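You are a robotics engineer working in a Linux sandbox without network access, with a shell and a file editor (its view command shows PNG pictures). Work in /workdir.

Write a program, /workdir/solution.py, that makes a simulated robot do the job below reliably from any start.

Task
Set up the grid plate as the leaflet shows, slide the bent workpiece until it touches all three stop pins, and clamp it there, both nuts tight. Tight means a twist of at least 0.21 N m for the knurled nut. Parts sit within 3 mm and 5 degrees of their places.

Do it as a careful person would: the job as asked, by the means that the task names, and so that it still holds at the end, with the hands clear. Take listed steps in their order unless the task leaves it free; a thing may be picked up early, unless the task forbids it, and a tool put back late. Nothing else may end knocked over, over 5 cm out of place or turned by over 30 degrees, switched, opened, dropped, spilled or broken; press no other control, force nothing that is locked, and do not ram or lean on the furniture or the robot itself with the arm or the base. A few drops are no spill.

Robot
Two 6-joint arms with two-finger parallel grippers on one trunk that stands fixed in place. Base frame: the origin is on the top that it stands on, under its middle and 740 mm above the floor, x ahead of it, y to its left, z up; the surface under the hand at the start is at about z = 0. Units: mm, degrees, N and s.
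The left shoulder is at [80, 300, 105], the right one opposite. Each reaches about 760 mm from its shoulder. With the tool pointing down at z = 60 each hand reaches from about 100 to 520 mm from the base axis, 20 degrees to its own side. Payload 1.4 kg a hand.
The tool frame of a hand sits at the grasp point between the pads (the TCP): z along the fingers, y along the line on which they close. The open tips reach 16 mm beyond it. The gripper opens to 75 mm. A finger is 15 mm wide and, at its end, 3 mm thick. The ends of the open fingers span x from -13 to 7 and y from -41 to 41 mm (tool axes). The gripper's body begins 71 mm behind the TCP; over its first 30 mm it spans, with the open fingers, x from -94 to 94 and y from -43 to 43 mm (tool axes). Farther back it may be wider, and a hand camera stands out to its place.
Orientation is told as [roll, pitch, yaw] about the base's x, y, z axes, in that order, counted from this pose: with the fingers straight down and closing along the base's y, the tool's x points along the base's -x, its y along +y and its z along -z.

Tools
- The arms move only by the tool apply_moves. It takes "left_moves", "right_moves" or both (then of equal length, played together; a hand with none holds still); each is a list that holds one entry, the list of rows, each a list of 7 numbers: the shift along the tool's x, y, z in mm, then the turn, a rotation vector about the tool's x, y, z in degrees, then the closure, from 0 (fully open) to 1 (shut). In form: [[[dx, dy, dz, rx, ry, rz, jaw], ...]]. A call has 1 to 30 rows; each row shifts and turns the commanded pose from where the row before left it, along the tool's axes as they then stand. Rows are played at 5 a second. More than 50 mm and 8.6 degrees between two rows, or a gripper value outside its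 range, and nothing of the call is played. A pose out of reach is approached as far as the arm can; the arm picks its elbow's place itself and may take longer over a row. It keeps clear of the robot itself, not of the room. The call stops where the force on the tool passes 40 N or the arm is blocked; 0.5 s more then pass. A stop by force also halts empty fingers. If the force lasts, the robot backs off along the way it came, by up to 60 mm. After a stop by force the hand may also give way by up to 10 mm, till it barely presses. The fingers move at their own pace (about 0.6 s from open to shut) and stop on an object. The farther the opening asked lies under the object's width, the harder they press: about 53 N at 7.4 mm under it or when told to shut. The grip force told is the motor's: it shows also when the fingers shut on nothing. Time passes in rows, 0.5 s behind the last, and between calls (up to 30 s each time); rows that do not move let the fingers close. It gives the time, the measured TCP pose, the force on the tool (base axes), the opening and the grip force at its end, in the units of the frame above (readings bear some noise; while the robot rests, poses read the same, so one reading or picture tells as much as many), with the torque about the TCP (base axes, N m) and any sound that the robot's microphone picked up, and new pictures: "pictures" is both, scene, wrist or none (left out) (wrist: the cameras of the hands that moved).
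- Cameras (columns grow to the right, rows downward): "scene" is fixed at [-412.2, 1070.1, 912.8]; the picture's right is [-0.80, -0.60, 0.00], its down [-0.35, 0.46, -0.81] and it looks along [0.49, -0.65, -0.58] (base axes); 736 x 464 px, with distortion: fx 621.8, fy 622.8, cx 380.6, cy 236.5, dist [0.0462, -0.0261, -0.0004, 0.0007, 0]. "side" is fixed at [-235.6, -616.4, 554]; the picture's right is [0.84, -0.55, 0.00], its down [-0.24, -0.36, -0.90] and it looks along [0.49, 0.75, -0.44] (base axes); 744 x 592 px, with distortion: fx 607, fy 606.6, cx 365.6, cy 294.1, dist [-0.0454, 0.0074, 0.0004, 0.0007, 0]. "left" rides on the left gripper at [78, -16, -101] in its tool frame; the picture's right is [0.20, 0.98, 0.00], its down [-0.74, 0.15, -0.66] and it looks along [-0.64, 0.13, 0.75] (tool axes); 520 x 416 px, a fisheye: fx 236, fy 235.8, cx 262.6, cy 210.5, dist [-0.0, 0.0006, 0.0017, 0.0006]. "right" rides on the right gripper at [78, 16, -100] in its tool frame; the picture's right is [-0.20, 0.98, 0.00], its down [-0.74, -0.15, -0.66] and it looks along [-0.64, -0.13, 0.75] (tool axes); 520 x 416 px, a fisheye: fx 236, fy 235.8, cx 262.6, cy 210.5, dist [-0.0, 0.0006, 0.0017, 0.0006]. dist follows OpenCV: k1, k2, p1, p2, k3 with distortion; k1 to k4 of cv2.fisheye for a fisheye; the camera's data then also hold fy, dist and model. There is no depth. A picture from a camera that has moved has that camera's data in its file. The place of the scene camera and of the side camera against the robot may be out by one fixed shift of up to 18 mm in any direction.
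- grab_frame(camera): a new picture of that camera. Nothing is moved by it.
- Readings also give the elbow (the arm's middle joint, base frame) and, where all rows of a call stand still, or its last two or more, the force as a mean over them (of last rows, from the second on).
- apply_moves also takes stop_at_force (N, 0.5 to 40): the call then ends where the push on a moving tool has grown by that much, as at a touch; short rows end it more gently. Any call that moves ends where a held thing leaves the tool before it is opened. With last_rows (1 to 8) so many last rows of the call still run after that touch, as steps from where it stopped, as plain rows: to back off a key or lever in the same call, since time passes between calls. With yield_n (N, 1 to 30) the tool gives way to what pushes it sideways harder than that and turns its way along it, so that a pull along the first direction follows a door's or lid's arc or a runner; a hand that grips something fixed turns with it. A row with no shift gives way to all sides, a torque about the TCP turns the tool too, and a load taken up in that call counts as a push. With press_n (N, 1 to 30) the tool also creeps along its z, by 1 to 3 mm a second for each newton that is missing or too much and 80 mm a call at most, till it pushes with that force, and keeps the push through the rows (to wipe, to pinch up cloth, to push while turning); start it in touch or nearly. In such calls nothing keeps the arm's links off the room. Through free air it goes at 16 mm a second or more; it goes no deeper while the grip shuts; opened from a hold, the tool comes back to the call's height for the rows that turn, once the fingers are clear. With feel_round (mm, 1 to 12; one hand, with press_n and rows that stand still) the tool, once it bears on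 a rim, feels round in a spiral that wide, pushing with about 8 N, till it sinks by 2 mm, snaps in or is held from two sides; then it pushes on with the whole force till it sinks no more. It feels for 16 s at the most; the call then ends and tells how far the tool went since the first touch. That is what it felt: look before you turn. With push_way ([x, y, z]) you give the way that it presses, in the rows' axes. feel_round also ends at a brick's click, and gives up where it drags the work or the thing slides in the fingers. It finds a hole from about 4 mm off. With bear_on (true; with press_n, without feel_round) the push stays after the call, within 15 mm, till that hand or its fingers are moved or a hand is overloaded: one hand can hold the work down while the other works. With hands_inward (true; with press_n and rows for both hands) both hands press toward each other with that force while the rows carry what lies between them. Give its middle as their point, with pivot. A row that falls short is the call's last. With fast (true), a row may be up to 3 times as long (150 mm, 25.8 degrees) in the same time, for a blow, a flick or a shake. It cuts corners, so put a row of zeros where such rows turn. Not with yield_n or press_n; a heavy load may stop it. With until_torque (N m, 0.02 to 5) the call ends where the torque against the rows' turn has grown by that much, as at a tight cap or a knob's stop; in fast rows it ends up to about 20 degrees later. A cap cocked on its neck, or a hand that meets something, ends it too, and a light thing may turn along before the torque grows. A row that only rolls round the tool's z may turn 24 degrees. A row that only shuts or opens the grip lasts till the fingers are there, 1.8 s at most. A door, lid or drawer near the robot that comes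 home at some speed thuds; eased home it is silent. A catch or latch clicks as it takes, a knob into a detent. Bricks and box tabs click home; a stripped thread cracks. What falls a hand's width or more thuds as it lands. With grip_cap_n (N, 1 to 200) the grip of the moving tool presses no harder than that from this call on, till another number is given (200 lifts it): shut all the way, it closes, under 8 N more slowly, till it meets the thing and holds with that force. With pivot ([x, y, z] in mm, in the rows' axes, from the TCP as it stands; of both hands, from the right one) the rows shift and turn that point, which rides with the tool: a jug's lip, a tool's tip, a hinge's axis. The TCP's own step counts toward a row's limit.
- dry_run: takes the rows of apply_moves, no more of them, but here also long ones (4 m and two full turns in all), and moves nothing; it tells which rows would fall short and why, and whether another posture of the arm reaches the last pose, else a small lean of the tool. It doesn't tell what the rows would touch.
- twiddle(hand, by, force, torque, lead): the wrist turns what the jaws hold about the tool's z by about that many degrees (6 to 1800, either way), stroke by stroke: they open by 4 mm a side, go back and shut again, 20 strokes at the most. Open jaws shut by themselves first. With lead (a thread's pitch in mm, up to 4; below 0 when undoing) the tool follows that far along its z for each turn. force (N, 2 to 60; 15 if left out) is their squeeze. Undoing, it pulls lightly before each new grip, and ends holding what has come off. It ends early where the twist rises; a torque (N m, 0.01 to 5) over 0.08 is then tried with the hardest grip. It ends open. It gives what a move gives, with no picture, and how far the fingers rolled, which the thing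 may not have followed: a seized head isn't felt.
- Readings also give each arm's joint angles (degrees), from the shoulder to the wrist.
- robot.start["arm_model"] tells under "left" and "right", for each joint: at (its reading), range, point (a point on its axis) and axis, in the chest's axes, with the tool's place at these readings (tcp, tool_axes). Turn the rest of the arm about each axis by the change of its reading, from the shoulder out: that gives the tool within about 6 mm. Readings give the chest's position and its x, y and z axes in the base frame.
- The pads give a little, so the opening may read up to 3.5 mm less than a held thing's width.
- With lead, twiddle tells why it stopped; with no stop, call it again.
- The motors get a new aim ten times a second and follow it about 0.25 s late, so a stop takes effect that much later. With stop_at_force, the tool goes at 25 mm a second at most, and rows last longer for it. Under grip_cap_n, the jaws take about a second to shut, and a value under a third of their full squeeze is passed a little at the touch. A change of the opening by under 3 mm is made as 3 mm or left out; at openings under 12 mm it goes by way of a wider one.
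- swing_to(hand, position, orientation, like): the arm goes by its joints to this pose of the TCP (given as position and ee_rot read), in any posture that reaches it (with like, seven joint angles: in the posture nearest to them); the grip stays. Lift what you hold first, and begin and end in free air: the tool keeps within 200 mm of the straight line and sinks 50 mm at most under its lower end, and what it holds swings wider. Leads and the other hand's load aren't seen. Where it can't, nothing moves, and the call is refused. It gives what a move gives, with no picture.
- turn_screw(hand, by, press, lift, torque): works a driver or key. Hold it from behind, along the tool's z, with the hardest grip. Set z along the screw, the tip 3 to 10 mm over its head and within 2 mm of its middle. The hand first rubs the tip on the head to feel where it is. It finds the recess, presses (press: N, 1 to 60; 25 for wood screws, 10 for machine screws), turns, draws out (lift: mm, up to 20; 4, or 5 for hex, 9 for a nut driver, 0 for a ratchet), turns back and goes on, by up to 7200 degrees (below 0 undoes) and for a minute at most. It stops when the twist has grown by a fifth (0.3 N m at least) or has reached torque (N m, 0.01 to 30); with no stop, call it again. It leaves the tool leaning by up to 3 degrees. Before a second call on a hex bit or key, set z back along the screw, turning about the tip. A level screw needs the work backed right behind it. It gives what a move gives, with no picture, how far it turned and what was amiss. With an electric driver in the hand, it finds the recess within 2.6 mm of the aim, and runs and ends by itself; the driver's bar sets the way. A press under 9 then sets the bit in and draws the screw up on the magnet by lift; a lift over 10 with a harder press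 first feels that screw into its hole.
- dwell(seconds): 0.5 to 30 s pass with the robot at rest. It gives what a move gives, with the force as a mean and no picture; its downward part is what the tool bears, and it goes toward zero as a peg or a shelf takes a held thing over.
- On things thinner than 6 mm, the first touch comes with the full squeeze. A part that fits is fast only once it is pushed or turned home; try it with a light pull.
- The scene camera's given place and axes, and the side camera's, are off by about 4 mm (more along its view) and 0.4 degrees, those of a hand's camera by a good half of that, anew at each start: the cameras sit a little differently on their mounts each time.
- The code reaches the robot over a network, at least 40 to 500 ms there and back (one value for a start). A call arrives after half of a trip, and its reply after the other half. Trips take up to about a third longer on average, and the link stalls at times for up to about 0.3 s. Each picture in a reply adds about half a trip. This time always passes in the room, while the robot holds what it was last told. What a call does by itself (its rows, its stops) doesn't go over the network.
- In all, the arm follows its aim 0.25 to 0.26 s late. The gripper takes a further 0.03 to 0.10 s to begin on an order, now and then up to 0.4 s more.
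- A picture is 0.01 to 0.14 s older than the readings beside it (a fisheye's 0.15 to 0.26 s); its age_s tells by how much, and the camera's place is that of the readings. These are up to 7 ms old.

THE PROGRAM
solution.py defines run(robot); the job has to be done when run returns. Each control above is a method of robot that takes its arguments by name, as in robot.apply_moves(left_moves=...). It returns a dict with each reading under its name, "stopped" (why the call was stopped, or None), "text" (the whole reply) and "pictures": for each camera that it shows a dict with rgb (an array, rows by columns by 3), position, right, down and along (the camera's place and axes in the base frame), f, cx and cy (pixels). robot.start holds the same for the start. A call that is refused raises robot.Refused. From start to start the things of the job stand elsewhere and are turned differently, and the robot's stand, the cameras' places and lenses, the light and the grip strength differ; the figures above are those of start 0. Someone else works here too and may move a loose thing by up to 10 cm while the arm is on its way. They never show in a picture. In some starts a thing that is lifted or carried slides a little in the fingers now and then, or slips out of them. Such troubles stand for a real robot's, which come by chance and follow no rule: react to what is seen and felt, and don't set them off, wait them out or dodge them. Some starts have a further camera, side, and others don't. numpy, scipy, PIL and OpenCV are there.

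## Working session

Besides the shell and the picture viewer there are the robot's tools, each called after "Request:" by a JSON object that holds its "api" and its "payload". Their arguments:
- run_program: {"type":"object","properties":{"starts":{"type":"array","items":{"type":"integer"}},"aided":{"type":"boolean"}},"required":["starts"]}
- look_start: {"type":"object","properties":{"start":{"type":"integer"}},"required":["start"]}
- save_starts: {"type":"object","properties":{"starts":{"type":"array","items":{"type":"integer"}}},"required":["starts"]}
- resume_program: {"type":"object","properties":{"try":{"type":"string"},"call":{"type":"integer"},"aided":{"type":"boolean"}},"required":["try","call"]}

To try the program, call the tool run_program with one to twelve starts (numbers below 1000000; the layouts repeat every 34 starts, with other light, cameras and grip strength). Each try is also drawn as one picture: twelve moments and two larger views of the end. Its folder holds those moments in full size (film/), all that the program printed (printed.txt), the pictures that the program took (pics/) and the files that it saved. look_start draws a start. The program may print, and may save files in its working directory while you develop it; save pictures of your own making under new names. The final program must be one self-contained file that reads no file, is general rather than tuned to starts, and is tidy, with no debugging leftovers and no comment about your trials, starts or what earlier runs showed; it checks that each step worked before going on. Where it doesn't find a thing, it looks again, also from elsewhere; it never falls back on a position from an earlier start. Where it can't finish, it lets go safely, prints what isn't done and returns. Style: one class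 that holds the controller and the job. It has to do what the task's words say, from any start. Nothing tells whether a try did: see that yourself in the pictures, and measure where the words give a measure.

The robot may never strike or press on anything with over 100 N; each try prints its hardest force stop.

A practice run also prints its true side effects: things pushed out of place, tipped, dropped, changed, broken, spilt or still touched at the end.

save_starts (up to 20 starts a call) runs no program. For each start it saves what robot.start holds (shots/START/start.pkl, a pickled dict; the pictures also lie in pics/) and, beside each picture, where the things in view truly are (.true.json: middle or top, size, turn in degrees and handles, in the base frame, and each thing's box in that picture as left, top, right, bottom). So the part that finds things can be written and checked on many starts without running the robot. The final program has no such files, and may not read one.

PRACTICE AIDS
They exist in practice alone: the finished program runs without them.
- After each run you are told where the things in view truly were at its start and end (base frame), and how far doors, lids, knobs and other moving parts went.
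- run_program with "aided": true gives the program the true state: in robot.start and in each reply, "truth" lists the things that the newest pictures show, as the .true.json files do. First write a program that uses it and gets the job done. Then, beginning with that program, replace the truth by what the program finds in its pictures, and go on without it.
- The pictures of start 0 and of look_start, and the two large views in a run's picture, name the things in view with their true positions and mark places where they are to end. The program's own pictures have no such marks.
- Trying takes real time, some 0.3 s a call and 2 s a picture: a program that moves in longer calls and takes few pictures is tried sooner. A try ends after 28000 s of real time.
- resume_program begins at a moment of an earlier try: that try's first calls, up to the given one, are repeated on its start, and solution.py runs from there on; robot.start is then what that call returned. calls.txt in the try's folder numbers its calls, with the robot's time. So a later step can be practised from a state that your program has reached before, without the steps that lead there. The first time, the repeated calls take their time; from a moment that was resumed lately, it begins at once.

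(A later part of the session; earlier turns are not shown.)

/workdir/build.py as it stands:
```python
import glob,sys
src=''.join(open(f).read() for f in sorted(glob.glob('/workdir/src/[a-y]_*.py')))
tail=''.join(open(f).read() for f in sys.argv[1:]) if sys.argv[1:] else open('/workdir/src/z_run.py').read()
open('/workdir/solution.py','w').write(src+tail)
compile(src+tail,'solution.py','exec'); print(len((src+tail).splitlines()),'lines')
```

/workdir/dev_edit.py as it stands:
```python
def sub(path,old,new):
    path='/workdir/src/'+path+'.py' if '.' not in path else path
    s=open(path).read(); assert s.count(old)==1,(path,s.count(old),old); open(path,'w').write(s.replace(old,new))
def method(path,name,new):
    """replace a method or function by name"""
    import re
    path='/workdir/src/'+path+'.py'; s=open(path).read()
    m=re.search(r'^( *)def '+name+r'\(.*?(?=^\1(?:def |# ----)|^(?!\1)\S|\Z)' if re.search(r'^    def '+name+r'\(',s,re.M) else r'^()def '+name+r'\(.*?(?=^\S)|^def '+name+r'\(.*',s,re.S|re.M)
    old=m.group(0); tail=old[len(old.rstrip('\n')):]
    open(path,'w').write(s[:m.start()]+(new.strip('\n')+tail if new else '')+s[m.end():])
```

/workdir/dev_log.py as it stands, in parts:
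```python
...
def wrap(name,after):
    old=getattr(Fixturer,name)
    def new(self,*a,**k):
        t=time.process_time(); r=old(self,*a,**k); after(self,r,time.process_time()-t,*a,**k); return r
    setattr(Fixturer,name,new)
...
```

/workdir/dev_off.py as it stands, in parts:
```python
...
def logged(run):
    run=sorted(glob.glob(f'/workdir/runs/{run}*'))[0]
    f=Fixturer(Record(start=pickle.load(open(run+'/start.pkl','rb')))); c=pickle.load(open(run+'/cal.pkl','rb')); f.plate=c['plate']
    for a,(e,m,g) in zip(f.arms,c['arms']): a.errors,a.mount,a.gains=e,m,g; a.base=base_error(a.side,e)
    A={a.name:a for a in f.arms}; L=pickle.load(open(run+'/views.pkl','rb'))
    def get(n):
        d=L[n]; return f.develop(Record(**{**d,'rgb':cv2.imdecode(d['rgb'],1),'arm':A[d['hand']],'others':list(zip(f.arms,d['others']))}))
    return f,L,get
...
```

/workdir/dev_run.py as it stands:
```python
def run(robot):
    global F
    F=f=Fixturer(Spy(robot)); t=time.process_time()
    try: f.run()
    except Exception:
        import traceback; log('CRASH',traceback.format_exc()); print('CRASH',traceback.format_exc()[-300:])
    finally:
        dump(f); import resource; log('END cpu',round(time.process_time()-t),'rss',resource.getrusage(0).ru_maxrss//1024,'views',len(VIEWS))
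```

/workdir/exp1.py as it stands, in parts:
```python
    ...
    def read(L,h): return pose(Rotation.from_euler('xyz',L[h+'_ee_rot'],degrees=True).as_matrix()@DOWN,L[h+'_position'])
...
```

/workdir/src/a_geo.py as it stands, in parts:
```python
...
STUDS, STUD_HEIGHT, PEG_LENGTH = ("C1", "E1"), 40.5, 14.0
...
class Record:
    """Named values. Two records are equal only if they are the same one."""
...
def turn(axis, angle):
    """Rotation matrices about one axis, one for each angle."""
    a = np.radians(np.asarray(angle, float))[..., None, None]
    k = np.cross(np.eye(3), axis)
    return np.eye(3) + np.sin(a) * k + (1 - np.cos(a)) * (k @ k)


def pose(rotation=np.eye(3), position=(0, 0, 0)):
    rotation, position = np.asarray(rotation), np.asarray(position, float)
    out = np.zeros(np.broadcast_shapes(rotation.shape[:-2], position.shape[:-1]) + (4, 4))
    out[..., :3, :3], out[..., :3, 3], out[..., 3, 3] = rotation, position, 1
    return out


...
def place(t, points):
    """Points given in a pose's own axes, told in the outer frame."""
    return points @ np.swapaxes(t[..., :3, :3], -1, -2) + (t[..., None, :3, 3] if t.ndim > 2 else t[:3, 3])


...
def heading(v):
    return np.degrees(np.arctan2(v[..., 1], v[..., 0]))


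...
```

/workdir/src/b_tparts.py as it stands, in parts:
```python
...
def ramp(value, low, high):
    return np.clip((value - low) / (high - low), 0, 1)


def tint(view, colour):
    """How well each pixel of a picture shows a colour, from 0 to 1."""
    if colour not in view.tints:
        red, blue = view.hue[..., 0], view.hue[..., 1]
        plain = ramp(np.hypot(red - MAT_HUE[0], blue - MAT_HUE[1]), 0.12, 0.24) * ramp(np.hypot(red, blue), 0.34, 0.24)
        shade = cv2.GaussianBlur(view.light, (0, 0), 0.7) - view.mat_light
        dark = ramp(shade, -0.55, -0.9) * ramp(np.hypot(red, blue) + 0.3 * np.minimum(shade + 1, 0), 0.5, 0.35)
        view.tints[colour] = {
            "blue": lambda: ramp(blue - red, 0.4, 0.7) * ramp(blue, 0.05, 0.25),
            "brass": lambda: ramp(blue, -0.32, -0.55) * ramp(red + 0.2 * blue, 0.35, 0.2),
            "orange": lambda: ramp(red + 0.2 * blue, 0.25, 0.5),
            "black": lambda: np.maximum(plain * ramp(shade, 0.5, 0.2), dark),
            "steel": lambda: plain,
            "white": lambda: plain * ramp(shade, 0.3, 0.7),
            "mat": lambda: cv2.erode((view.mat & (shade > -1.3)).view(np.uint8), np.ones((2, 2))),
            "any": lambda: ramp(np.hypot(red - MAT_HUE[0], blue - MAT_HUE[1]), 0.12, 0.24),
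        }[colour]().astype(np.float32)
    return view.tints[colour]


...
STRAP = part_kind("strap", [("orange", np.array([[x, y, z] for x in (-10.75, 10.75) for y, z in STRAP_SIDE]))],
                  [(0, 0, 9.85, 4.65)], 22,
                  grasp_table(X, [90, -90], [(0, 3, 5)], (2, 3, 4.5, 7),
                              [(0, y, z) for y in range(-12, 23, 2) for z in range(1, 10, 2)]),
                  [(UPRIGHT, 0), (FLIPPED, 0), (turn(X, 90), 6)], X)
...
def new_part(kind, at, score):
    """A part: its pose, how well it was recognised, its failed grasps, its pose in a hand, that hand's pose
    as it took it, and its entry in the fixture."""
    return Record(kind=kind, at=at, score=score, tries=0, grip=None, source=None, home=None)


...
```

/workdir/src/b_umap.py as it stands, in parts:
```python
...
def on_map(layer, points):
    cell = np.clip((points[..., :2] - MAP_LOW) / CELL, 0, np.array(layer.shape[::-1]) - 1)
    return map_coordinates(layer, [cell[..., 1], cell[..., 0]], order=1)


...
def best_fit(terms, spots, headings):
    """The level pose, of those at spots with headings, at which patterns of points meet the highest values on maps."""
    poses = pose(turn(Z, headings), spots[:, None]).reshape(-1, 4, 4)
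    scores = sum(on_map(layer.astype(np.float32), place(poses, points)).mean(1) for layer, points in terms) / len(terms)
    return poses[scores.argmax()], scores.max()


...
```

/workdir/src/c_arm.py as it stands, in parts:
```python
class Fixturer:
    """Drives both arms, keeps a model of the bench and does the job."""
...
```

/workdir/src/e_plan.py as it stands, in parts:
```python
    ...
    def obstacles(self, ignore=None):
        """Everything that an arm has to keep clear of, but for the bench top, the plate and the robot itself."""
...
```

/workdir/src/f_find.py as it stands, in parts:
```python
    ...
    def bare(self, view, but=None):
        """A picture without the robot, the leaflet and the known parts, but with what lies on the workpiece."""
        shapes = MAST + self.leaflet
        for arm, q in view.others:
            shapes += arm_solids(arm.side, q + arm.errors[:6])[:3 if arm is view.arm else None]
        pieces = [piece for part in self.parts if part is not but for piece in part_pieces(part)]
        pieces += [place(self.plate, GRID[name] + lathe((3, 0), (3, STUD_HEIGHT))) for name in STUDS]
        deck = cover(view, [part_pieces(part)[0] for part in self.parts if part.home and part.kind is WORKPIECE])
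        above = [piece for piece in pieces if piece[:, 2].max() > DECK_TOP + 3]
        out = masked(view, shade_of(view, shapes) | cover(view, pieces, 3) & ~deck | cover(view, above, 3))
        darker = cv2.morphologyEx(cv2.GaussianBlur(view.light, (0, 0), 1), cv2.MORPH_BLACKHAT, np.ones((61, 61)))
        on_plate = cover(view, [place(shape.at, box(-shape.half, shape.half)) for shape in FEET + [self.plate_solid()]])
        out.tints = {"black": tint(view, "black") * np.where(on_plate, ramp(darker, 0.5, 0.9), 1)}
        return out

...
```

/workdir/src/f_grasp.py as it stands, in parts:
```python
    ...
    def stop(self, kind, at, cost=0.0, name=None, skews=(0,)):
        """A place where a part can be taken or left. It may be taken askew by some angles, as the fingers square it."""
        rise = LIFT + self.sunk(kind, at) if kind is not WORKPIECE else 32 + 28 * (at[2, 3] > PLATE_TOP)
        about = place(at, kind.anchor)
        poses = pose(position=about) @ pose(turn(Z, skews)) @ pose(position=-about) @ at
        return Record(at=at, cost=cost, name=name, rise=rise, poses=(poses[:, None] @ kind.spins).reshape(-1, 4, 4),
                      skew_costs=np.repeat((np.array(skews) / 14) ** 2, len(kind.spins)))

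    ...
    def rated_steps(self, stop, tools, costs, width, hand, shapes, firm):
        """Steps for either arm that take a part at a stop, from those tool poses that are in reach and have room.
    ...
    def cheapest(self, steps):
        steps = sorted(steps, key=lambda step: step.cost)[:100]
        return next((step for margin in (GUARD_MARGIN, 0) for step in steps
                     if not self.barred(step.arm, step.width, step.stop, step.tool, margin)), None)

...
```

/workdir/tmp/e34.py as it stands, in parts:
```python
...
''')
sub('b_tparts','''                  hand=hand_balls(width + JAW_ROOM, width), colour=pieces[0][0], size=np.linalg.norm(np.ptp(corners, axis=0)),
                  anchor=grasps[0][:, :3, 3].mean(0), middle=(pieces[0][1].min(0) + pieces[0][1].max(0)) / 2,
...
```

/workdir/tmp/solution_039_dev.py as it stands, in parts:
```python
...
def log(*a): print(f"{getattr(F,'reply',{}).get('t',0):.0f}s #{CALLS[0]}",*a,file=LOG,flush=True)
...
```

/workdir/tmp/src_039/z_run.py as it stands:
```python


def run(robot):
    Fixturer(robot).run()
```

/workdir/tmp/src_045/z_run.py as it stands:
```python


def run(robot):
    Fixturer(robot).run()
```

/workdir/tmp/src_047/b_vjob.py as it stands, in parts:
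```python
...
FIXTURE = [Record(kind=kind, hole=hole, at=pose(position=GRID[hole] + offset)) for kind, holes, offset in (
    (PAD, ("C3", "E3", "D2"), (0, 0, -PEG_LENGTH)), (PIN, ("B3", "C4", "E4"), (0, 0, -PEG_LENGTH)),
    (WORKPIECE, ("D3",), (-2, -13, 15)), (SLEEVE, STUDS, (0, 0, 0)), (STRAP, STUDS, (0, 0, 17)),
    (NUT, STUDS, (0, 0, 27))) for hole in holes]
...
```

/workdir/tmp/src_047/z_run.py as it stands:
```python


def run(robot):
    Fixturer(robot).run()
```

View /workdir/tmp/a.png

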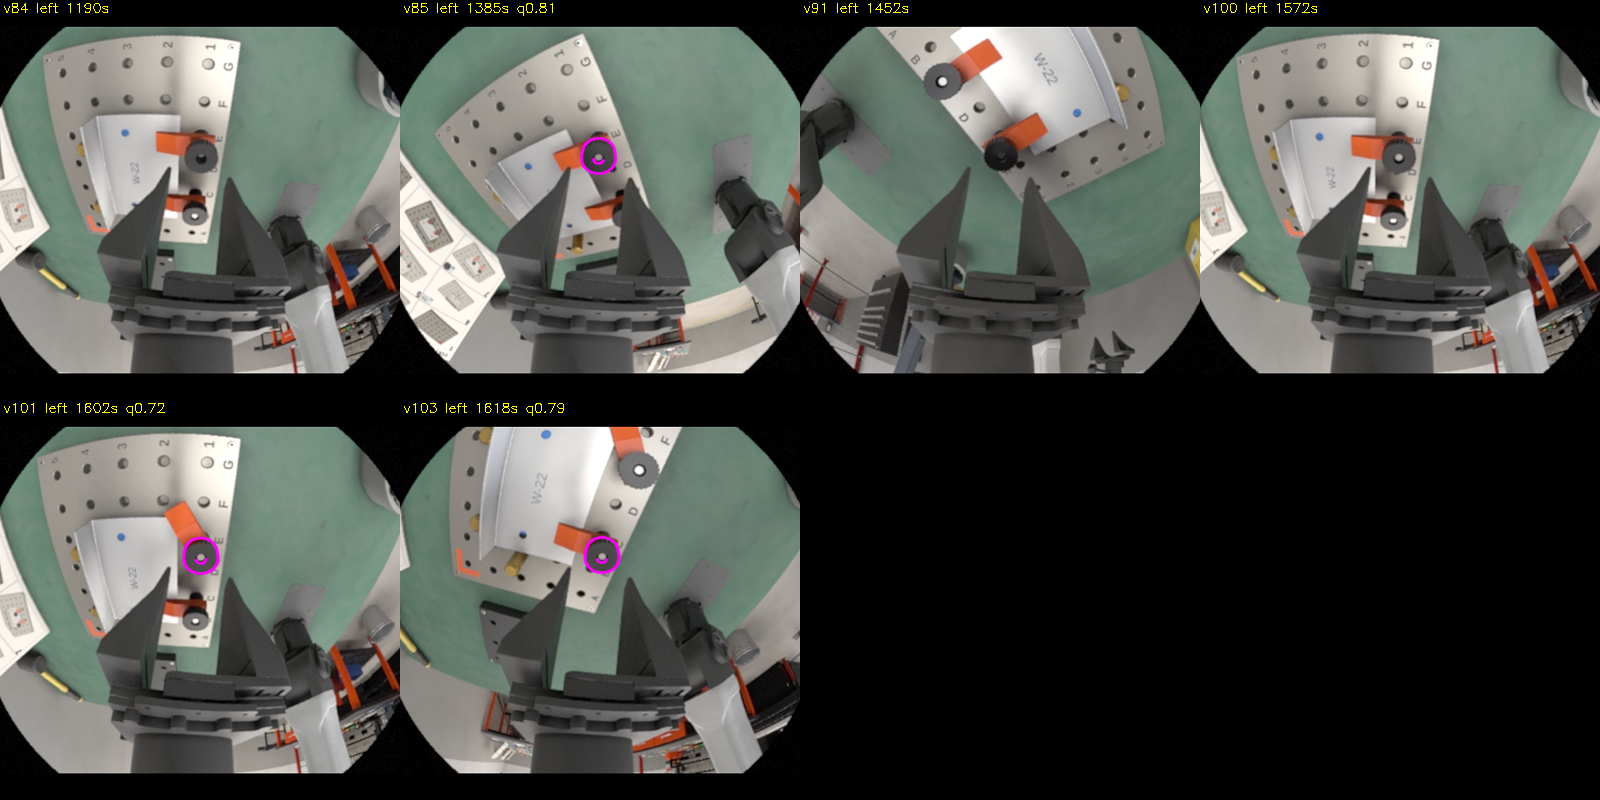

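```bash
cd /workdir && python - <<'E'
import glob,re,numpy as np,ast
first,last,strap=[],[],[]
for f in sorted(glob.glob('runs/0[34][0-9]_start*/log.txt')):
    if int(f[5:8])<33: continue
    L=open(f).read().splitlines()
    g=[ast.literal_eval(l[l.index('['):]) for l in L if ' gaps ' in l and '[' in l]
    if len(g)>=3:
        first.append(g[0]); last.append(g[-1])
        if abs(g[-1][1]-g[-1][2])>0.6 or max(g[-1])>0.3 or len(g)>3: print(f[5:-8],g)
    for a,b in zip(L,L[1:]):
        if 'sits strap' in b and 'offset' in a: strap.append([float(x) for x in a[a.index('[')+1:-1].split()])
first,last,strap=map(np.array,(first,last,strap))
np.set_printoptions(precision=2,suppress=True)
print(len(first),'first',first.mean(0),first.std(0),first.max(0),'d',(first[:,1]-first[:,2]).std(),np.abs(first[:,1]-first[:,2]).max())
print('last',last.mean(0),last.std(0),last.max(0))
print('strap',strap.mean(0),strap.std(0),np.abs(strap).max(0))
E
sed -n 1,60p dev_off.py | cut -c1-200
```

```text
033_start14 [[-0.56, -1.12, -1.3], [-0.46, -1.15, -1.2], [1.02, -0.02, -0.0], [0.58, -0.8, -1.0], [0.55, 0.54, 0.54], [-0.7, -1.05, -1.39], [0.55, -0.3, -0.62], [0.59, -0.51, -0.78], [-0.79, -0.68, -1.06], [0.61, 0.08, -0.12], [-0.83, -0.51, -0.93]]
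034_start5 [[-0.91, -0.67, -1.0], [-1.19, -0.51, 0.14], [-1.09, -0.68, -0.0]]
036_start32 [[-0.64, -0.65, -0.71], [0.04, 1.19, -0.08], [1.02, 0.72, -1.68], [-1.03, -0.6, -1.23], [-1.09, -0.4, -0.93]]
036_start63 [[-0.11, -0.82, -0.76], [-0.07, 0.57, -0.47], [-1.2, 0.41, -0.31], [-0.15, 0.71, -0.27], [-0.17, -0.26, -1.13]]
037_start143 [[0.6, -1.29, -0.87], [0.89, -2.27, -1.79], [-0.57, -1.24, -0.89], [-0.49, -1.34, -0.98], [-0.53, -1.23, -0.9]]
037_start64 [[-1.08, -0.72, -0.11], [-1.13, -0.68, -0.07], [-0.92, -0.74, -0.08]]
045_start310 [[-0.39, -1.03, -0.31], [-0.33, -0.97, -0.38], [-0.46, -1.03, -0.37]]
046_start350 [[-1.06, -1.41, -0.9], [-1.15, -1.23, -0.65], [-1.11, -1.03, -0.36]]
047_start364 [[-0.15, -0.81, -0.89], [-0.77, -0.9, -0.42], [-0.9, -0.8, -0.2]]
048_start409 [[-0.65, -0.96, -0.57], [-1.13, -1.03, 0.58], [-0.22, -1.91, -0.35], [-1.03, -1.09, 0.63], [-0.27, -1.93, -0.39]]
048_start420 [[-0.4, -0.82, -0.86], [0.38, -0.21, -0.06], [0.62, 0.04, 0.2], [1.43, -0.72, -0.97], [0.66, -0.05, 0.19], [1.45, -0.77, -0.93], [-0.52, -0.9, -1.32], [-0.46, -0.31, -0.55]]
73 first [-0.55 -0.88 -0.78] [0.35 0.26 0.29] [ 0.6  -0.26 -0.11] d 0.29057749166773816 0.72
last [-0.58 -0.69 -0.51] [0.35 0.35 0.29] [0.26 0.06 0.16]
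strap [0.13 0.08 0.77 0.25 0.04 0.05] [0.56 0.53 0.66 0.5  0.47 0.45] [1.1 1.4 2.6 1.8 1.9 1.7]
import pickle,glob,time,sys,json
from dev_util import save,tile,truth
def source(): return ''.join(open(f).read() for f in sorted(glob.glob('/workdir/src/[a-y]_*.py')))
exec(source())
np.set_printoptions(suppress=True,linewidth=180,precision=2)
def offline(run,name='survey.pkl'):
    f=Fixturer(Record(start=pickle.load(open(f'runs/{run}/start.pkl','rb')))); return f,views_of(f,run,name)
def views_of(f,run,name):
    A={a.name:a for a in f.arms}
    return [Record(**{**d,'arm':A[d['hand']],'others':list(zip(f.arms,d['others']))}) for d in pickle.load(open(f'runs/{run}/{name}','rb'))]
def bright(im): 
    im=im.astype(np.float32); return (255*np.clip(im/np.percentile(im,99.5),0,1)**.7).astype(np.uint8)
def loaded(run,name='views.pkl'):
    f,V=offline(run,name); c=pickle.load(open(f'runs/{run}/cal.pkl','rb')); f.plate=c['plate']
    for a,(e,m,g) in zip(f.arms,c['arms']): a.errors,a.mount,a.gains=e,m,g; a.base=base_error(a.side,e)
    return f,V
def billboard(v,c,size,px=300):
    """picture rectified on the plane through c facing the camera, z up"""
    d=unit(c-v.camera[:3,3]); r=unit(np.cross(d,Z)) if abs(d[2])<.97 else unit(np.cross(d,X)); u=np.cross(r,d); a=np.linspace(-.5,.5,px)*size
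    uv=project(v,c+a[None,:,None]*r-a[:,None,None]*u).astype(np.float32)
    im=cv2.remap((v.rgb*v.arm.gains).astype(np.float32),uv,None,cv2.INTER_CUBIC)
    def to(P):
        w=P-v.camera[:3,3]; w=v.camera[:3,3]+w*(((c-v.camera[:3,3])@d)/(w@d))[...,None]-c
        return np.stack([(w@r/size+.5)*(px-1),(.5-w@u/size)*(px-1)],-1)
    return (255*np.clip(im/max(60,np.percentile(im,99.5)),0,1)**.65).astype(np.uint8),to,np.degrees(np.arccos(-d[2]))

def calibrated(run,name='survey.pkl'):
    f,V=offline(run,name)
    for a in f.arms: f.learn_camera(a,[v for v in V if v.arm is a][:6])
    left=[f.develop(v) for v in V]
    for _ in range(2): left=[v for v in left if not f.sight_plate(v)]
    for v in V: v.camera=f.camera(v.arm,v.q,v.slack)
    return f,V
def overlay(v,kind,at,size=None,px=300,text=''):
    P=np.vstack([c for _,c in kind.pieces]); c=place(at,(P.min(0)+P.max(0))/2); size=size or np.linalg.norm(np.ptp(P,axis=0))*1.05+6
    im,to,off=billboard(v,c,size,px); im=im.copy()
    for col,pts,pix,n in outline(v,kind,at):
        for p in to(pts): cv2.circle(im,(int(p[0]*8),int(p[1]*8)),7,(255,0,255),-1,cv2.LINE_AA,3)
    cv2.putText(im,f'{off:.0f}deg '+text,(3,12),0,.4,(255,255,0)); return im
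SHORT={'rest pad':'pad','stop pin':'pin','spacer sleeve':'sleeve','knurled nut':'nut','clamp strap':'strap','bent steel workpiece':'workpiece'}
KIND={k.name:k for k in (PAD,PIN,SLEEVE,NUT,STRAP,WORKPIECE)}
def logged(run):
    run=sorted(glob.glob(f'/workdir/runs/{run}*'))[0]
    f=Fixturer(Record(start=pickle.load(open(run+'/start.pkl','rb')))); c=pickle.load(open(run+'/cal.pkl','rb')); f.plate=c['plate']
    for a,(e,m,g) in zip(f.arms,c['arms']): a.errors,a.mount,a.gains=e,m,g; a.base=base_error(a.side,e)
    A={a.name:a for a in f.arms}; L=pickle.load(open(run+'/views.pkl','rb'))
    def get(n):
        d=L[n]; return f.develop(Record(**{**d,'rgb':cv2.imdecode(d['rgb'],1),'arm':A[d['hand']],'others':list(zip(f.arms,d['others']))}))
    return f,L,get
def cached(run):
    import os
    p=f'/workdir/runs/{run}/cal.pkl'
    if not os.path.exists(p):
        f,V=calibrated(run); pickle.dump(dict(plate=f.plate,arms=[(a.errors,a.mount,a.gains) for a in f.arms]),open(p,'wb'))
    f,V=loaded(run,'survey.pkl'); return f,[f.develop(v) for v in V]
def all_truth(s):
    T={}
    for c in ('scene','left','right','side'):
        try:
            for t in json.load(open(f'/workdir/shots/{s%34}/pics/000_{c}.true.json'))['things']: T[t['name'],tuple(t['centre'])]=t
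```

```bash
cd /workdir && PYTHONPATH=.:$PYTHONPATH python tmp/t_mem.py
```

```text
import 108 108
log 132 132
views 235 225
map 459 333
recog 521 480
20.160156381999997 [('workpiece', np.float64(0.81), [443.0, -75.0, 1.0]), ('pad', np.float64(0.75), [283.0, 625.0, 22.0]), ('pad', np.float64(0.74), [164.0, 340.0, 22.0]), ('strap', np.float64(0.73), [181.0, -276.0, 5.0]), ('nut', np.float64(0.72), [193.0, -47.0, 11.0]), ('pad', np.float64(0.67), [268.0, 220.0, 30.0]), ('nut', np.float64(0.67), [98.0, -75.0, 6.0]), ('strap', np.float64(0.53), [98.0, 34.0, 5.0]), ('sleeve', np.float64(0.5), [471.0, 237.0, 8.0]), ('sleeve', np.float64(0.5), [337.0, -150.0, 8.0]), ('pin', np.float64(0.42), [439.0, 597.0, 35.0]), ('pin', np.float64(0.37), [139.0, 203.0, 8.0]), ('pin', np.float64(0.29), [111.0, 457.0, 35.0])]
```

```bash
cd /workdir && cat > tmp/e37.py <<'E'
from dev_edit import *
sub('b_tparts','''        view.tints[colour] = {
''','''        view.tints[colour] = np.uint8(255.5 * {
''')
sub('b_tparts','''        }[colour]().astype(np.float32)
    return view.tints[colour]
''','''        }[colour]())
    return view.tints[colour] / np.float32(255)
''')
sub('f_find','''        out.tints = {"black": tint(view, "black") * np.where(on_plate, ramp(darker, 0.5, 0.9), 1)}
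''','''        black = tint(view, "black") * np.where(on_plate, ramp(darker, 0.5, 0.9), 1)
        out.tints = {**view.tints, "black": np.uint8(255.5 * black)}
''')
sub('b_umap','''    scores = sum(on_map(layer.astype(np.float32), place(poses, points)).mean(1) for layer, points in terms) / len(terms)
''','''    terms = [(layer.astype(np.float32), points) for layer, points in terms]
    scores = np.concatenate([np.mean([on_map(layer, place(batch, points)).mean(1) for layer, points in terms], 0)
                             for batch in np.array_split(poses, len(poses) // 2000 + 1)])
''')
sub('h_job','''            stop, shapes = self.stop(STRAP, strap.at), self.obstacles(strap)
            step = self.cheapest(self.rated_steps(stop, strap.at @ NOSE_GRASPS, 0, STRAP.width, STRAP.hand, shapes, True))
''','''            stop, tools, shapes = self.stop(STRAP, strap.at), strap.at @ NOSE_GRASPS, self.obstacles(strap)
            step = self.cheapest(self.rated_steps(stop, tools, 0, STRAP.width, STRAP.hand, shapes, True))
''')
E
PYTHONPATH=. python tmp/e37.py && python build.py && PYTHONPATH=.:$PYTHONPATH python tmp/t_mem.py; python -c "
import numpy as np; print(np.__version__, (np.zeros(3,np.uint8)/np.float32(255)).dtype, np.uint8(255.5*np.ones(2,np.float32)), np.uint8(255.5*np.ones(2,np.uint8)))"
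```

```text
2268 lines
import 108 108
log 132 132
views 235 225
map 276 263
recog 356 313
20.348079938999998 [('workpiece', np.float64(0.81), [443.0, -75.0, 1.0]), ('pad', np.float64(0.75), [283.0, 625.0, 22.0]), ('pad', np.float64(0.74), [164.0, 340.0, 22.0]), ('strap', np.float64(0.73), [181.0, -276.0, 5.0]), ('nut', np.float64(0.72), [193.0, -47.0, 11.0]), ('pad', np.float64(0.67), [268.0, 220.0, 30.0]), ('nut', np.float64(0.67), [98.0, -75.0, 6.0]), ('strap', np.float64(0.53), [98.0, 34.0, 5.0]), ('sleeve', np.float64(0.5), [471.0, 237.0, 8.0]), ('sleeve', np.float64(0.5), [337.0, -150.0, 8.0]), ('pin', np.float64(0.42), [439.0, 597.0, 35.0]), ('pin', np.float64(0.37), [139.0, 203.0, 8.0]), ('pin', np.float64(0.29), [111.0, 457.0, 35.0])]
2.3.5 float32 [255 255] [255 255]
```

```bash
cd /workdir && cat > tmp/t_straight.py <<'E'
from dev_off import *
for run in sys.argv[1:]:
    f,L,get=logged(run)
    out=[]
    for n in (-1,-2,-4):
        f.parts=[]
        for e in FIXTURE:
            p=new_part(e.kind,f.plate@e.at,1); p.home=e; f.parts.append(p)
        for s in f.installed(STRAP):
            v=get(len(L)+n); it=iter([v]); f.look_from=lambda *a: next(it,None)
            f.add_sighting=lambda *a:None
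            t=time.process_time(); r=f.straight(s)
            out.append(f"{s.home.hole}:{int(r)} {heading((np.linalg.inv(f.plate)@s.at)[:3,0]):.1f} ({time.process_time()-t:.1f}s)")
    print(run,' | '.join(out))
E
PYTHONPATH=.:$PYTHONPATH python tmp/t_straight.py 048_start420 048_start409 048_start411 048_start421 048_start422 048_start430 047_start342 047_start364 046_start372 046_start344
```

```text
048_start420 C1:1 0.9 (0.2s) | E1:0 -55.9 (0.3s) | C1:1 0.4 (0.2s) | E1:0 -55.3 (0.3s) | C1:1 0.4 (0.2s) | E1:0 -56.1 (0.3s)
048_start409 C1:1 -0.1 (0.2s) | E1:1 -0.9 (0.2s) | C1:1 -0.5 (0.2s) | E1:1 -0.2 (0.2s) | C1:1 -0.2 (0.2s) | E1:1 -0.8 (0.2s)
048_start411 C1:1 -0.6 (0.2s) | E1:1 -1.0 (0.7s) | C1:1 -0.8 (0.2s) | E1:1 -0.7 (0.2s) | C1:1 -0.1 (0.2s) | E1:1 -1.5 (0.2s)
048_start421 C1:1 0.2 (0.2s) | E1:1 1.6 (0.2s) | C1:1 0.2 (0.2s) | E1:1 0.7 (0.2s) | C1:1 -0.2 (0.2s) | E1:1 0.5 (0.9s)
048_start422 C1:1 0.2 (0.2s) | E1:1 -0.3 (0.2s) | C1:1 -0.2 (0.1s) | E1:1 -1.0 (0.1s) | C1:1 -0.4 (0.2s) | E1:1 2.7 (0.8s)
048_start430 C1:1 0.8 (0.8s) | E1:1 0.7 (0.2s) | C1:1 0.1 (0.2s) | E1:1 0.3 (0.2s) | C1:1 0.2 (0.2s) | E1:1 -0.2 (0.2s)
047_start342 C1:1 -0.1 (0.2s) | E1:1 -0.3 (0.2s) | C1:1 -0.4 (0.1s) | E1:1 -0.7 (0.1s) | C1:1 0.2 (0.2s) | E1:1 -0.9 (0.8s)
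047_start364 C1:1 -0.1 (0.9s) | E1:1 -0.3 (0.2s) | C1:1 -0.5 (0.2s) | E1:1 -0.6 (0.2s) | C1:1 -0.0 (0.2s) | E1:1 -0.9 (0.2s)
046_start372 C1:1 0.0 (0.2s) | E1:1 0.1 (0.2s) | C1:1 0.4 (0.2s) | E1:1 0.2 (0.2s) | C1:1 -0.7 (0.2s) | E1:1 -0.2 (0.2s)
046_start344 C1:1 -0.7 (0.8s) | E1:1 0.6 (0.2s) | C1:1 -0.6 (0.2s) | E1:1 0.0 (0.2s) | C1:1 -0.2 (0.2s) | E1:1 -0.1 (0.2s)
```

```bash
cd /workdir && cat >> dev_log.py <<'E'
wrap('straight',lambda f,r,dt,s: log('STRAIGHT' if r else 'ASKEW FAILED',s.home.hole,f"{heading((np.linalg.inv(f.plate)@s.at)[:3,0]):.1f}"))
E
cat > dev_hook.py <<'E'
_install=Fixturer.install
def install(f,entry):
    r=_install(f,entry)
    if entry is FIXTURE[-1]:
        y=f.plate[1,3]; todo=(1,-50) if abs(y-180)<15 else (0,22) if abs(y+20)<15 else None
        if todo:
            s=f.installed(STRAP); s=[p for p in s if p.home.hole==STUDS[todo[0]]][0]; home=s.home
            s.home=Record(kind=STRAP,hole=home.hole,at=home.at@pose(turn(Z,todo[1])))
            log('HOOK turning',home.hole,todo[1])
            try: f.straighten(s)
            except Unfinished as e: log('HOOK',e)
            s.home=home; s.at=f.plate@home.at; log('HOOK done')
    return r
Fixturer.install=install
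E
cat st.sh; python build.py dev_log.py dev_hook.py dev_run.py
```

```text
#!/bin/bash
# st.sh RUNPREFIX : short event list of each start
for d in runs/$1_start*; do echo "--- $d"; grep -E "FAIL|DROP|PINCH|ASIDE|FAR|UNDO|gaps|END|CRASH|Error|out of reach|force on the tool|thud|crack|=== inst" $d/log.txt | sed 's/  */ /g; s/\[ /[/g; s/ toolz.*//; s/apply_moves | //' | cut -c1-110 | awk '{if($3=="==="){printf "[%s %s %s] ",$1,$5,$6} else {print ""; printf "%s",$0" "}}' | head -${N:-30}; echo; done
2360 lines
```

Request:
{"api": "run_program", "payload": {"starts": [438,420,425,408,413,414]}}

```text
start 438: the program ran to its end; ended at 1380 s after 620 calls; force stops 0; side effects: none; picture: runs/049_start438/film.png
truly, at the start (base frame, mm): rest pad middle [453.0, 470.0, 15.0], turned 179.0 degrees; rest pad middle [94.0, 424.0, 15.0], turned 107.0 degrees; rest pad middle [157.0, 293.0, 15.0], turned -114.0 degrees; stop pin middle [128.0, 530.0, 28.0], turned -47.0 degrees; stop pin middle [206.0, 474.0, 28.0], turned 147.0 degrees; stop pin middle [481.0, 221.0, 28.0], turned -151.0 degrees; bent steel workpiece middle [385.0, 29.0, 17.0], turned 154.0 degrees; spacer sleeve middle [118.0, 42.0, 9.0], turned -178.0 degrees; clamp strap middle [141.0, 182.0, 5.0], turned 173.0 degrees; spacer sleeve middle [387.0, -115.0, 9.0], turned -57.0 degrees; clamp strap middle [434.0, -220.0, 5.0], turned 105.0 degrees; knurled nut middle [243.0, -63.0, 9.0], turned -8.0 degrees; knurled nut middle [174.0, 18.0, 9.0], turned 172.0 degrees; leaflet middle [611.0, 310.0, 133.0], turned -90.0 degrees; parts bin middle [640.0, -220.0, 63.0], turned -87.0 degrees
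truly, at the end (base frame, mm): rest pad middle [310.0, 320.0, 23.0], turned 163.0 degrees; rest pad middle [270.0, 280.0, 23.0], turned 2.0 degrees; rest pad middle [310.0, 240.0, 23.0], turned -84.0 degrees; stop pin middle [351.0, 240.0, 36.0], turned -137.0 degrees; stop pin middle [351.0, 320.0, 36.0], turned 101.0 degrees; stop pin middle [310.0, 361.0, 36.0], turned -79.0 degrees; bent steel workpiece middle [298.0, 283.0, 54.0], turned -90.0 degrees; spacer sleeve middle [230.0, 320.0, 31.0], turned -133.0 degrees; clamp strap middle [247.0, 320.0, 44.0], turned -91.0 degrees; spacer sleeve middle [230.0, 240.0, 31.0], turned -116.0 degrees; clamp strap middle [247.0, 241.0, 44.0], turned -89.0 degrees; knurled nut middle [230.0, 320.0, 58.0], turned 21.0 degrees; knurled nut middle [230.0, 240.0, 58.0], turned -135.0 degrees
The workpiece is clamped against its three pins and both nuts are tight.

start 420: the program ran to its end; ended at 1533 s after 732 calls; force stops 0; side effects: none; picture: runs/049_start420/film.png
truly, at the start (base frame, mm): rest pad middle [270.0, 220.0, 23.0], turned 45.0 degrees; rest pad middle [166.0, 338.0, 15.0], turned 168.0 degrees; rest pad middle [283.0, 624.0, 15.0], turned -137.0 degrees; stop pin middle [113.0, 456.0, 28.0], turned -12.0 degrees; stop pin middle [440.0, 595.0, 28.0], turned 59.0 degrees; stop pin middle [134.0, 205.0, 8.0], turned 66.0 degrees; bent steel workpiece middle [449.0, -74.0, 17.0], turned -95.0 degrees; spacer sleeve middle [340.0, -151.0, 9.0], turned -159.0 degrees; clamp strap middle [100.0, 39.0, 5.0], turned 9.0 degrees; spacer sleeve middle [472.0, 237.0, 9.0], turned -117.0 degrees; clamp strap middle [182.0, -274.0, 5.0], turned -152.0 degrees; knurled nut middle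 [196.0, -49.0, 9.0], turned -168.0 degrees; knurled nut middle [102.0, -76.0, 9.0], turned -44.0 degrees; parts bin middle [640.0, -320.0, 63.0], turned -87.0 degrees; leaflet middle [637.0, 141.0, 133.0], turned -90.0 degrees; rubber mallet middle [680.0, 620.0, 29.0], turned -82.0 degrees
truly, at the end (base frame, mm): rest pad middle [310.0, 220.0, 23.0], turned 46.0 degrees; rest pad middle [270.0, 180.0, 23.0], turned -176.0 degrees; rest pad middle [310.0, 140.0, 23.0], turned 148.0 degrees; stop pin middle [351.0, 220.0, 36.0], turned -101.0 degrees; stop pin middle [310.0, 261.0, 36.0], turned -34.0 degrees; stop pin middle [351.0, 140.0, 36.0], turned -124.0 degrees; bent steel workpiece middle [298.0, 183.0, 54.0], turned -90.0 degrees; spacer sleeve middle [230.0, 141.0, 31.0], turned -9.0 degrees; clamp strap middle [246.0, 139.0, 44.0], turned -91.0 degrees; spacer sleeve middle [230.0, 220.0, 31.0], turned 138.0 degrees; clamp strap middle [247.0, 219.0, 44.0], turned -92.0 degrees; knurled nut middle [230.0, 220.0, 58.0], turned -131.0 degrees; knurled nut middle [230.0, 140.0, 58.0], turned 19.0 degrees
The workpiece is clamped against its three pins and both nuts are tight.

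start 425: the program ran to its end; ended at 1422 s after 691 calls; force stops 0; side effects: none; picture: runs/049_start425/film.png
truly, at the start (base frame, mm): rest pad middle [226.0, 222.0, 15.0], turned 56.0 degrees; rest pad middle [128.0, -52.0, 15.0], turned -34.0 degrees; rest pad middle [481.0, 56.0, 15.0], turned 170.0 degrees; stop pin middle [349.0, 172.0, 28.0], turned -70.0 degrees; stop pin middle [166.0, 330.0, 28.0], turned -4.0 degrees; stop pin middle [162.0, 175.0, 28.0], turned 18.0 degrees; bent steel workpiece middle [423.0, -427.0, 17.0], turned -58.0 degrees; spacer sleeve middle [346.0, -270.0, 9.0], turned 106.0 degrees; clamp strap middle [269.0, -356.0, 5.0], turned 31.0 degrees; spacer sleeve middle [450.0, -283.0, 9.0], turned 133.0 degrees; clamp strap middle [118.0, -391.0, 5.0], turned -11.0 degrees; knurled nut middle [230.0, -444.0, 9.0], turned 75.0 degrees; knurled nut middle [494.0, -85.0, 9.0], turned -156.0 degrees; rubber mallet middle [680.0, 420.0, 29.0], turned -82.0 degrees; parts bin middle [640.0, -520.0, 63.0], turned -87.0 degrees; leaflet middle [643.0, 7.0, 133.0], turned -89.0 degrees
truly, at the end (base frame, mm): rest pad middle [310.0, -60.0, 23.0], turned -34.0 degrees; rest pad middle [310.0, 20.0, 23.0], turned -5.0 degrees; rest pad middle [270.0, -20.0, 23.0], turned 140.0 degrees; stop pin middle [350.0, 20.0, 36.0], turned -89.0 degrees; stop pin middle [351.0, -60.0, 36.0], turned 119.0 degrees; stop pin middle [310.0, 61.0, 36.0], turned -71.0 degrees; bent steel workpiece middle [297.0, -17.0, 54.0], turned -90.0 degrees; spacer sleeve middle [230.0, 20.0, 31.0], turned 107.0 degrees; clamp strap middle [247.0, 19.0, 44.0], turned -90.0 degrees; spacer sleeve middle [229.0, -60.0, 31.0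], turned 133.0 degrees; clamp strap middle [247.0, -59.0, 44.0], turned -89.0 degrees; knurled nut middle [230.0, 20.0, 58.0], turned 94.0 degrees; knurled nut middle [230.0, -60.0, 58.0], turned -106.0 degrees
The workpiece is clamped against its three pins and both nuts are tight.

start 408: the program ran to its end; ended at 1630 s after 741 calls; force stops 0; side effects: none; picture: runs/049_start408/film.png
truly, at the start (base frame, mm): rest pad middle [460.0, 477.0, 15.0], turned -156.0 degrees; rest pad middle [392.0, 191.0, 15.0], turned 142.0 degrees; rest pad middle [393.0, 279.0, 15.0], turned 138.0 degrees; stop pin middle [277.0, 598.0, 28.0], turned -51.0 degrees; stop pin middle [181.0, 339.0, 28.0], turned 46.0 degrees; stop pin middle [431.0, 413.0, 28.0], turned 0.0 degrees; bent steel workpiece middle [395.0, -64.0, 17.0], turned -92.0 degrees; spacer sleeve middle [84.0, 55.0, 9.0], turned -154.0 degrees; clamp strap middle [328.0, -189.0, 5.0], turned 97.0 degrees; spacer sleeve middle [101.0, 182.0, 9.0], turned 32.0 degrees; clamp strap middle [177.0, -117.0, 5.0], turned 48.0 degrees; knurled nut middle [303.0, -60.0, 9.0], turned 98.0 degrees; knurled nut middle [56.0, 130.0, 9.0], turned 21.0 degrees; leaflet middle [571.0, 192.0, 133.0], turned -94.0 degrees; parts bin middle [590.0, -320.0, 63.0], turned -87.0 degrees; rubber mallet middle [630.0, 620.0, 29.0], turned -82.0 degrees
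truly, at the end (base frame, mm): rest pad middle [220.0, 180.0, 23.0], turned 159.0 degrees; rest pad middle [260.0, 140.0, 23.0], turned 98.0 degrees; rest pad middle [260.0, 220.0, 23.0], turned 123.0 degrees; stop pin middle [260.0, 261.0, 36.0], turned -33.0 degrees; stop pin middle [301.0, 140.0, 36.0], turned -78.0 degrees; stop pin middle [301.0, 220.0, 36.0], turned -32.0 degrees; bent steel workpiece middle [248.0, 183.0, 54.0], turned -90.0 degrees; clamp strap middle [197.0, 141.0, 44.0], turned -90.0 degrees; spacer sleeve middle [180.0, 141.0, 31.0], turned -27.0 degrees; clamp strap middle [197.0, 220.0, 44.0], turned -90.0 degrees; knurled nut middle [180.0, 140.0, 58.0], turned -127.0 degrees; knurled nut middle [180.0, 220.0, 58.0], turned 67.0 degrees
The workpiece is clamped against its three pins and both nuts are tight.

start 413: the program ran to its end; ended at 1322 s after 696 calls; force stops 0; side effects: none; picture: runs/049_start413/film.png
truly, at the start (base frame, mm): rest pad middle [432.0, 491.0, 15.0], turned 97.0 degrees; rest pad middle [176.0, 279.0, 15.0], turned 135.0 degrees; rest pad middle [186.0, 214.0, 15.0], turned -79.0 degrees; stop pin middle [465.0, 361.0, 28.0], turned 151.0 degrees; stop pin middle [218.0, 672.0, 28.0], turned 86.0 degrees; stop pin middle [194.0, 459.0, 28.0], turned -22.0 degrees; bent steel workpiece middle [403.0, -67.0, 17.0], turned 36.0 degrees; spacer sleeve middle [124.0, 169.0, 9.0], turned 74.0 degrees; clamp strap middle [488.0, 192.0, 5.0], turned -52.0 degrees; spacer sleeve middle [205.0, -149.0, 9.0], turned 23.0 degrees; clamp strap middle [296.0, 69.0, 5.0], turned -51.0 degrees; knurled nut middle [277.0, -45.0, 9.0], turned 40.0 degrees; knurled nut middle [159.0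, -65.0, 9.0], turned -3.0 degrees; leaflet middle [645.0, 311.0, 133.0], turned -91.0 degrees; parts bin middle [640.0, -220.0, 63.0], turned -87.0 degrees
truly, at the end (base frame, mm): rest pad middle [310.0, 240.0, 23.0], turned 51.0 degrees; rest pad middle [310.0, 320.0, 23.0], turned 89.0 degrees; stop pin middle [310.0, 361.0, 36.0], turned -146.0 degrees; stop pin middle [351.0, 320.0, 36.0], turned 29.0 degrees; stop pin middle [351.0, 240.0, 36.0], turned -79.0 degrees; bent steel workpiece middle [298.0, 283.0, 54.0], turned -90.0 degrees; spacer sleeve middle [229.0, 240.0, 31.0], turned 135.0 degrees; clamp strap middle [247.0, 240.0, 44.0], turned -91.0 degrees; spacer sleeve middle [230.0, 320.0, 31.0], turned -157.0 degrees; clamp strap middle [247.0, 319.0, 44.0], turned -91.0 degrees; knurled nut middle [230.0, 240.0, 58.0], turned 73.0 degrees; knurled nut middle [230.0, 320.0, 58.0], turned 47.0 degrees
The workpiece is clamped against its three pins and both nuts are tight.

start 414: the program ran to its end; ended at 1166 s after 532 calls; force stops 0; side effects: none; picture: runs/049_start414/film.png
truly, at the start (base frame, mm): rest pad middle [268.0, 399.0, 15.0], turned -157.0 degrees; rest pad middle [222.0, 498.0, 15.0], turned -153.0 degrees; rest pad middle [467.0, 266.0, 15.0], turned 44.0 degrees; stop pin middle [441.0, 550.0, 28.0], turned 18.0 degrees; stop pin middle [402.0, 507.0, 28.0], turned 121.0 degrees; stop pin middle [313.0, 412.0, 28.0], turned -51.0 degrees; bent steel workpiece middle [339.0, -48.0, 17.0], turned 36.0 degrees; spacer sleeve middle [154.0, 115.0, 9.0], turned 16.0 degrees; clamp strap middle [160.0, 200.0, 5.0], turned -135.0 degrees; spacer sleeve middle [449.0, 96.0, 9.0], turned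 -156.0 degrees; clamp strap middle [67.0, -123.0, 5.0], turned 117.0 degrees; knurled nut middle [159.0, -90.0, 9.0], turned 72.0 degrees; knurled nut middle [338.0, -197.0, 9.0], turned -166.0 degrees; leaflet middle [631.0, 228.0, 133.0], turned -82.0 degrees; parts bin middle [640.0, -270.0, 63.0], turned -87.0 degrees; rubber mallet middle [680.0, 670.0, 29.0], turned -82.0 degrees
truly, at the end (base frame, mm): rest pad middle [310.0, 270.0, 23.0], turned -67.0 degrees; rest pad middle [270.0, 230.0, 23.0], turned 177.0 degrees; rest pad middle [310.0, 190.0, 23.0], turned 29.0 degrees; stop pin middle [310.0, 311.0, 36.0], turned 56.0 degrees; stop pin middle [351.0, 190.0, 36.0], turned 91.0 degrees; stop pin middle [351.0, 270.0, 36.0], turned -144.0 degrees; bent steel workpiece middle [298.0, 233.0, 54.0], turned -90.0 degrees; spacer sleeve middle [230.0, 269.0, 31.0], turned 75.0 degrees; clamp strap middle [246.0, 272.0, 44.0], turned -86.0 degrees; spacer sleeve middle [230.0, 190.0, 31.0], turned -142.0 degrees; clamp strap middle [247.0, 191.0, 44.0], turned -88.0 degrees; knurled nut middle [230.0, 270.0, 58.0], turned 123.0 degrees; knurled nut middle [230.0, 190.0, 58.0], turned -82.0 degrees
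The workpiece is clamped against its three pins and both nuts are tight.
```

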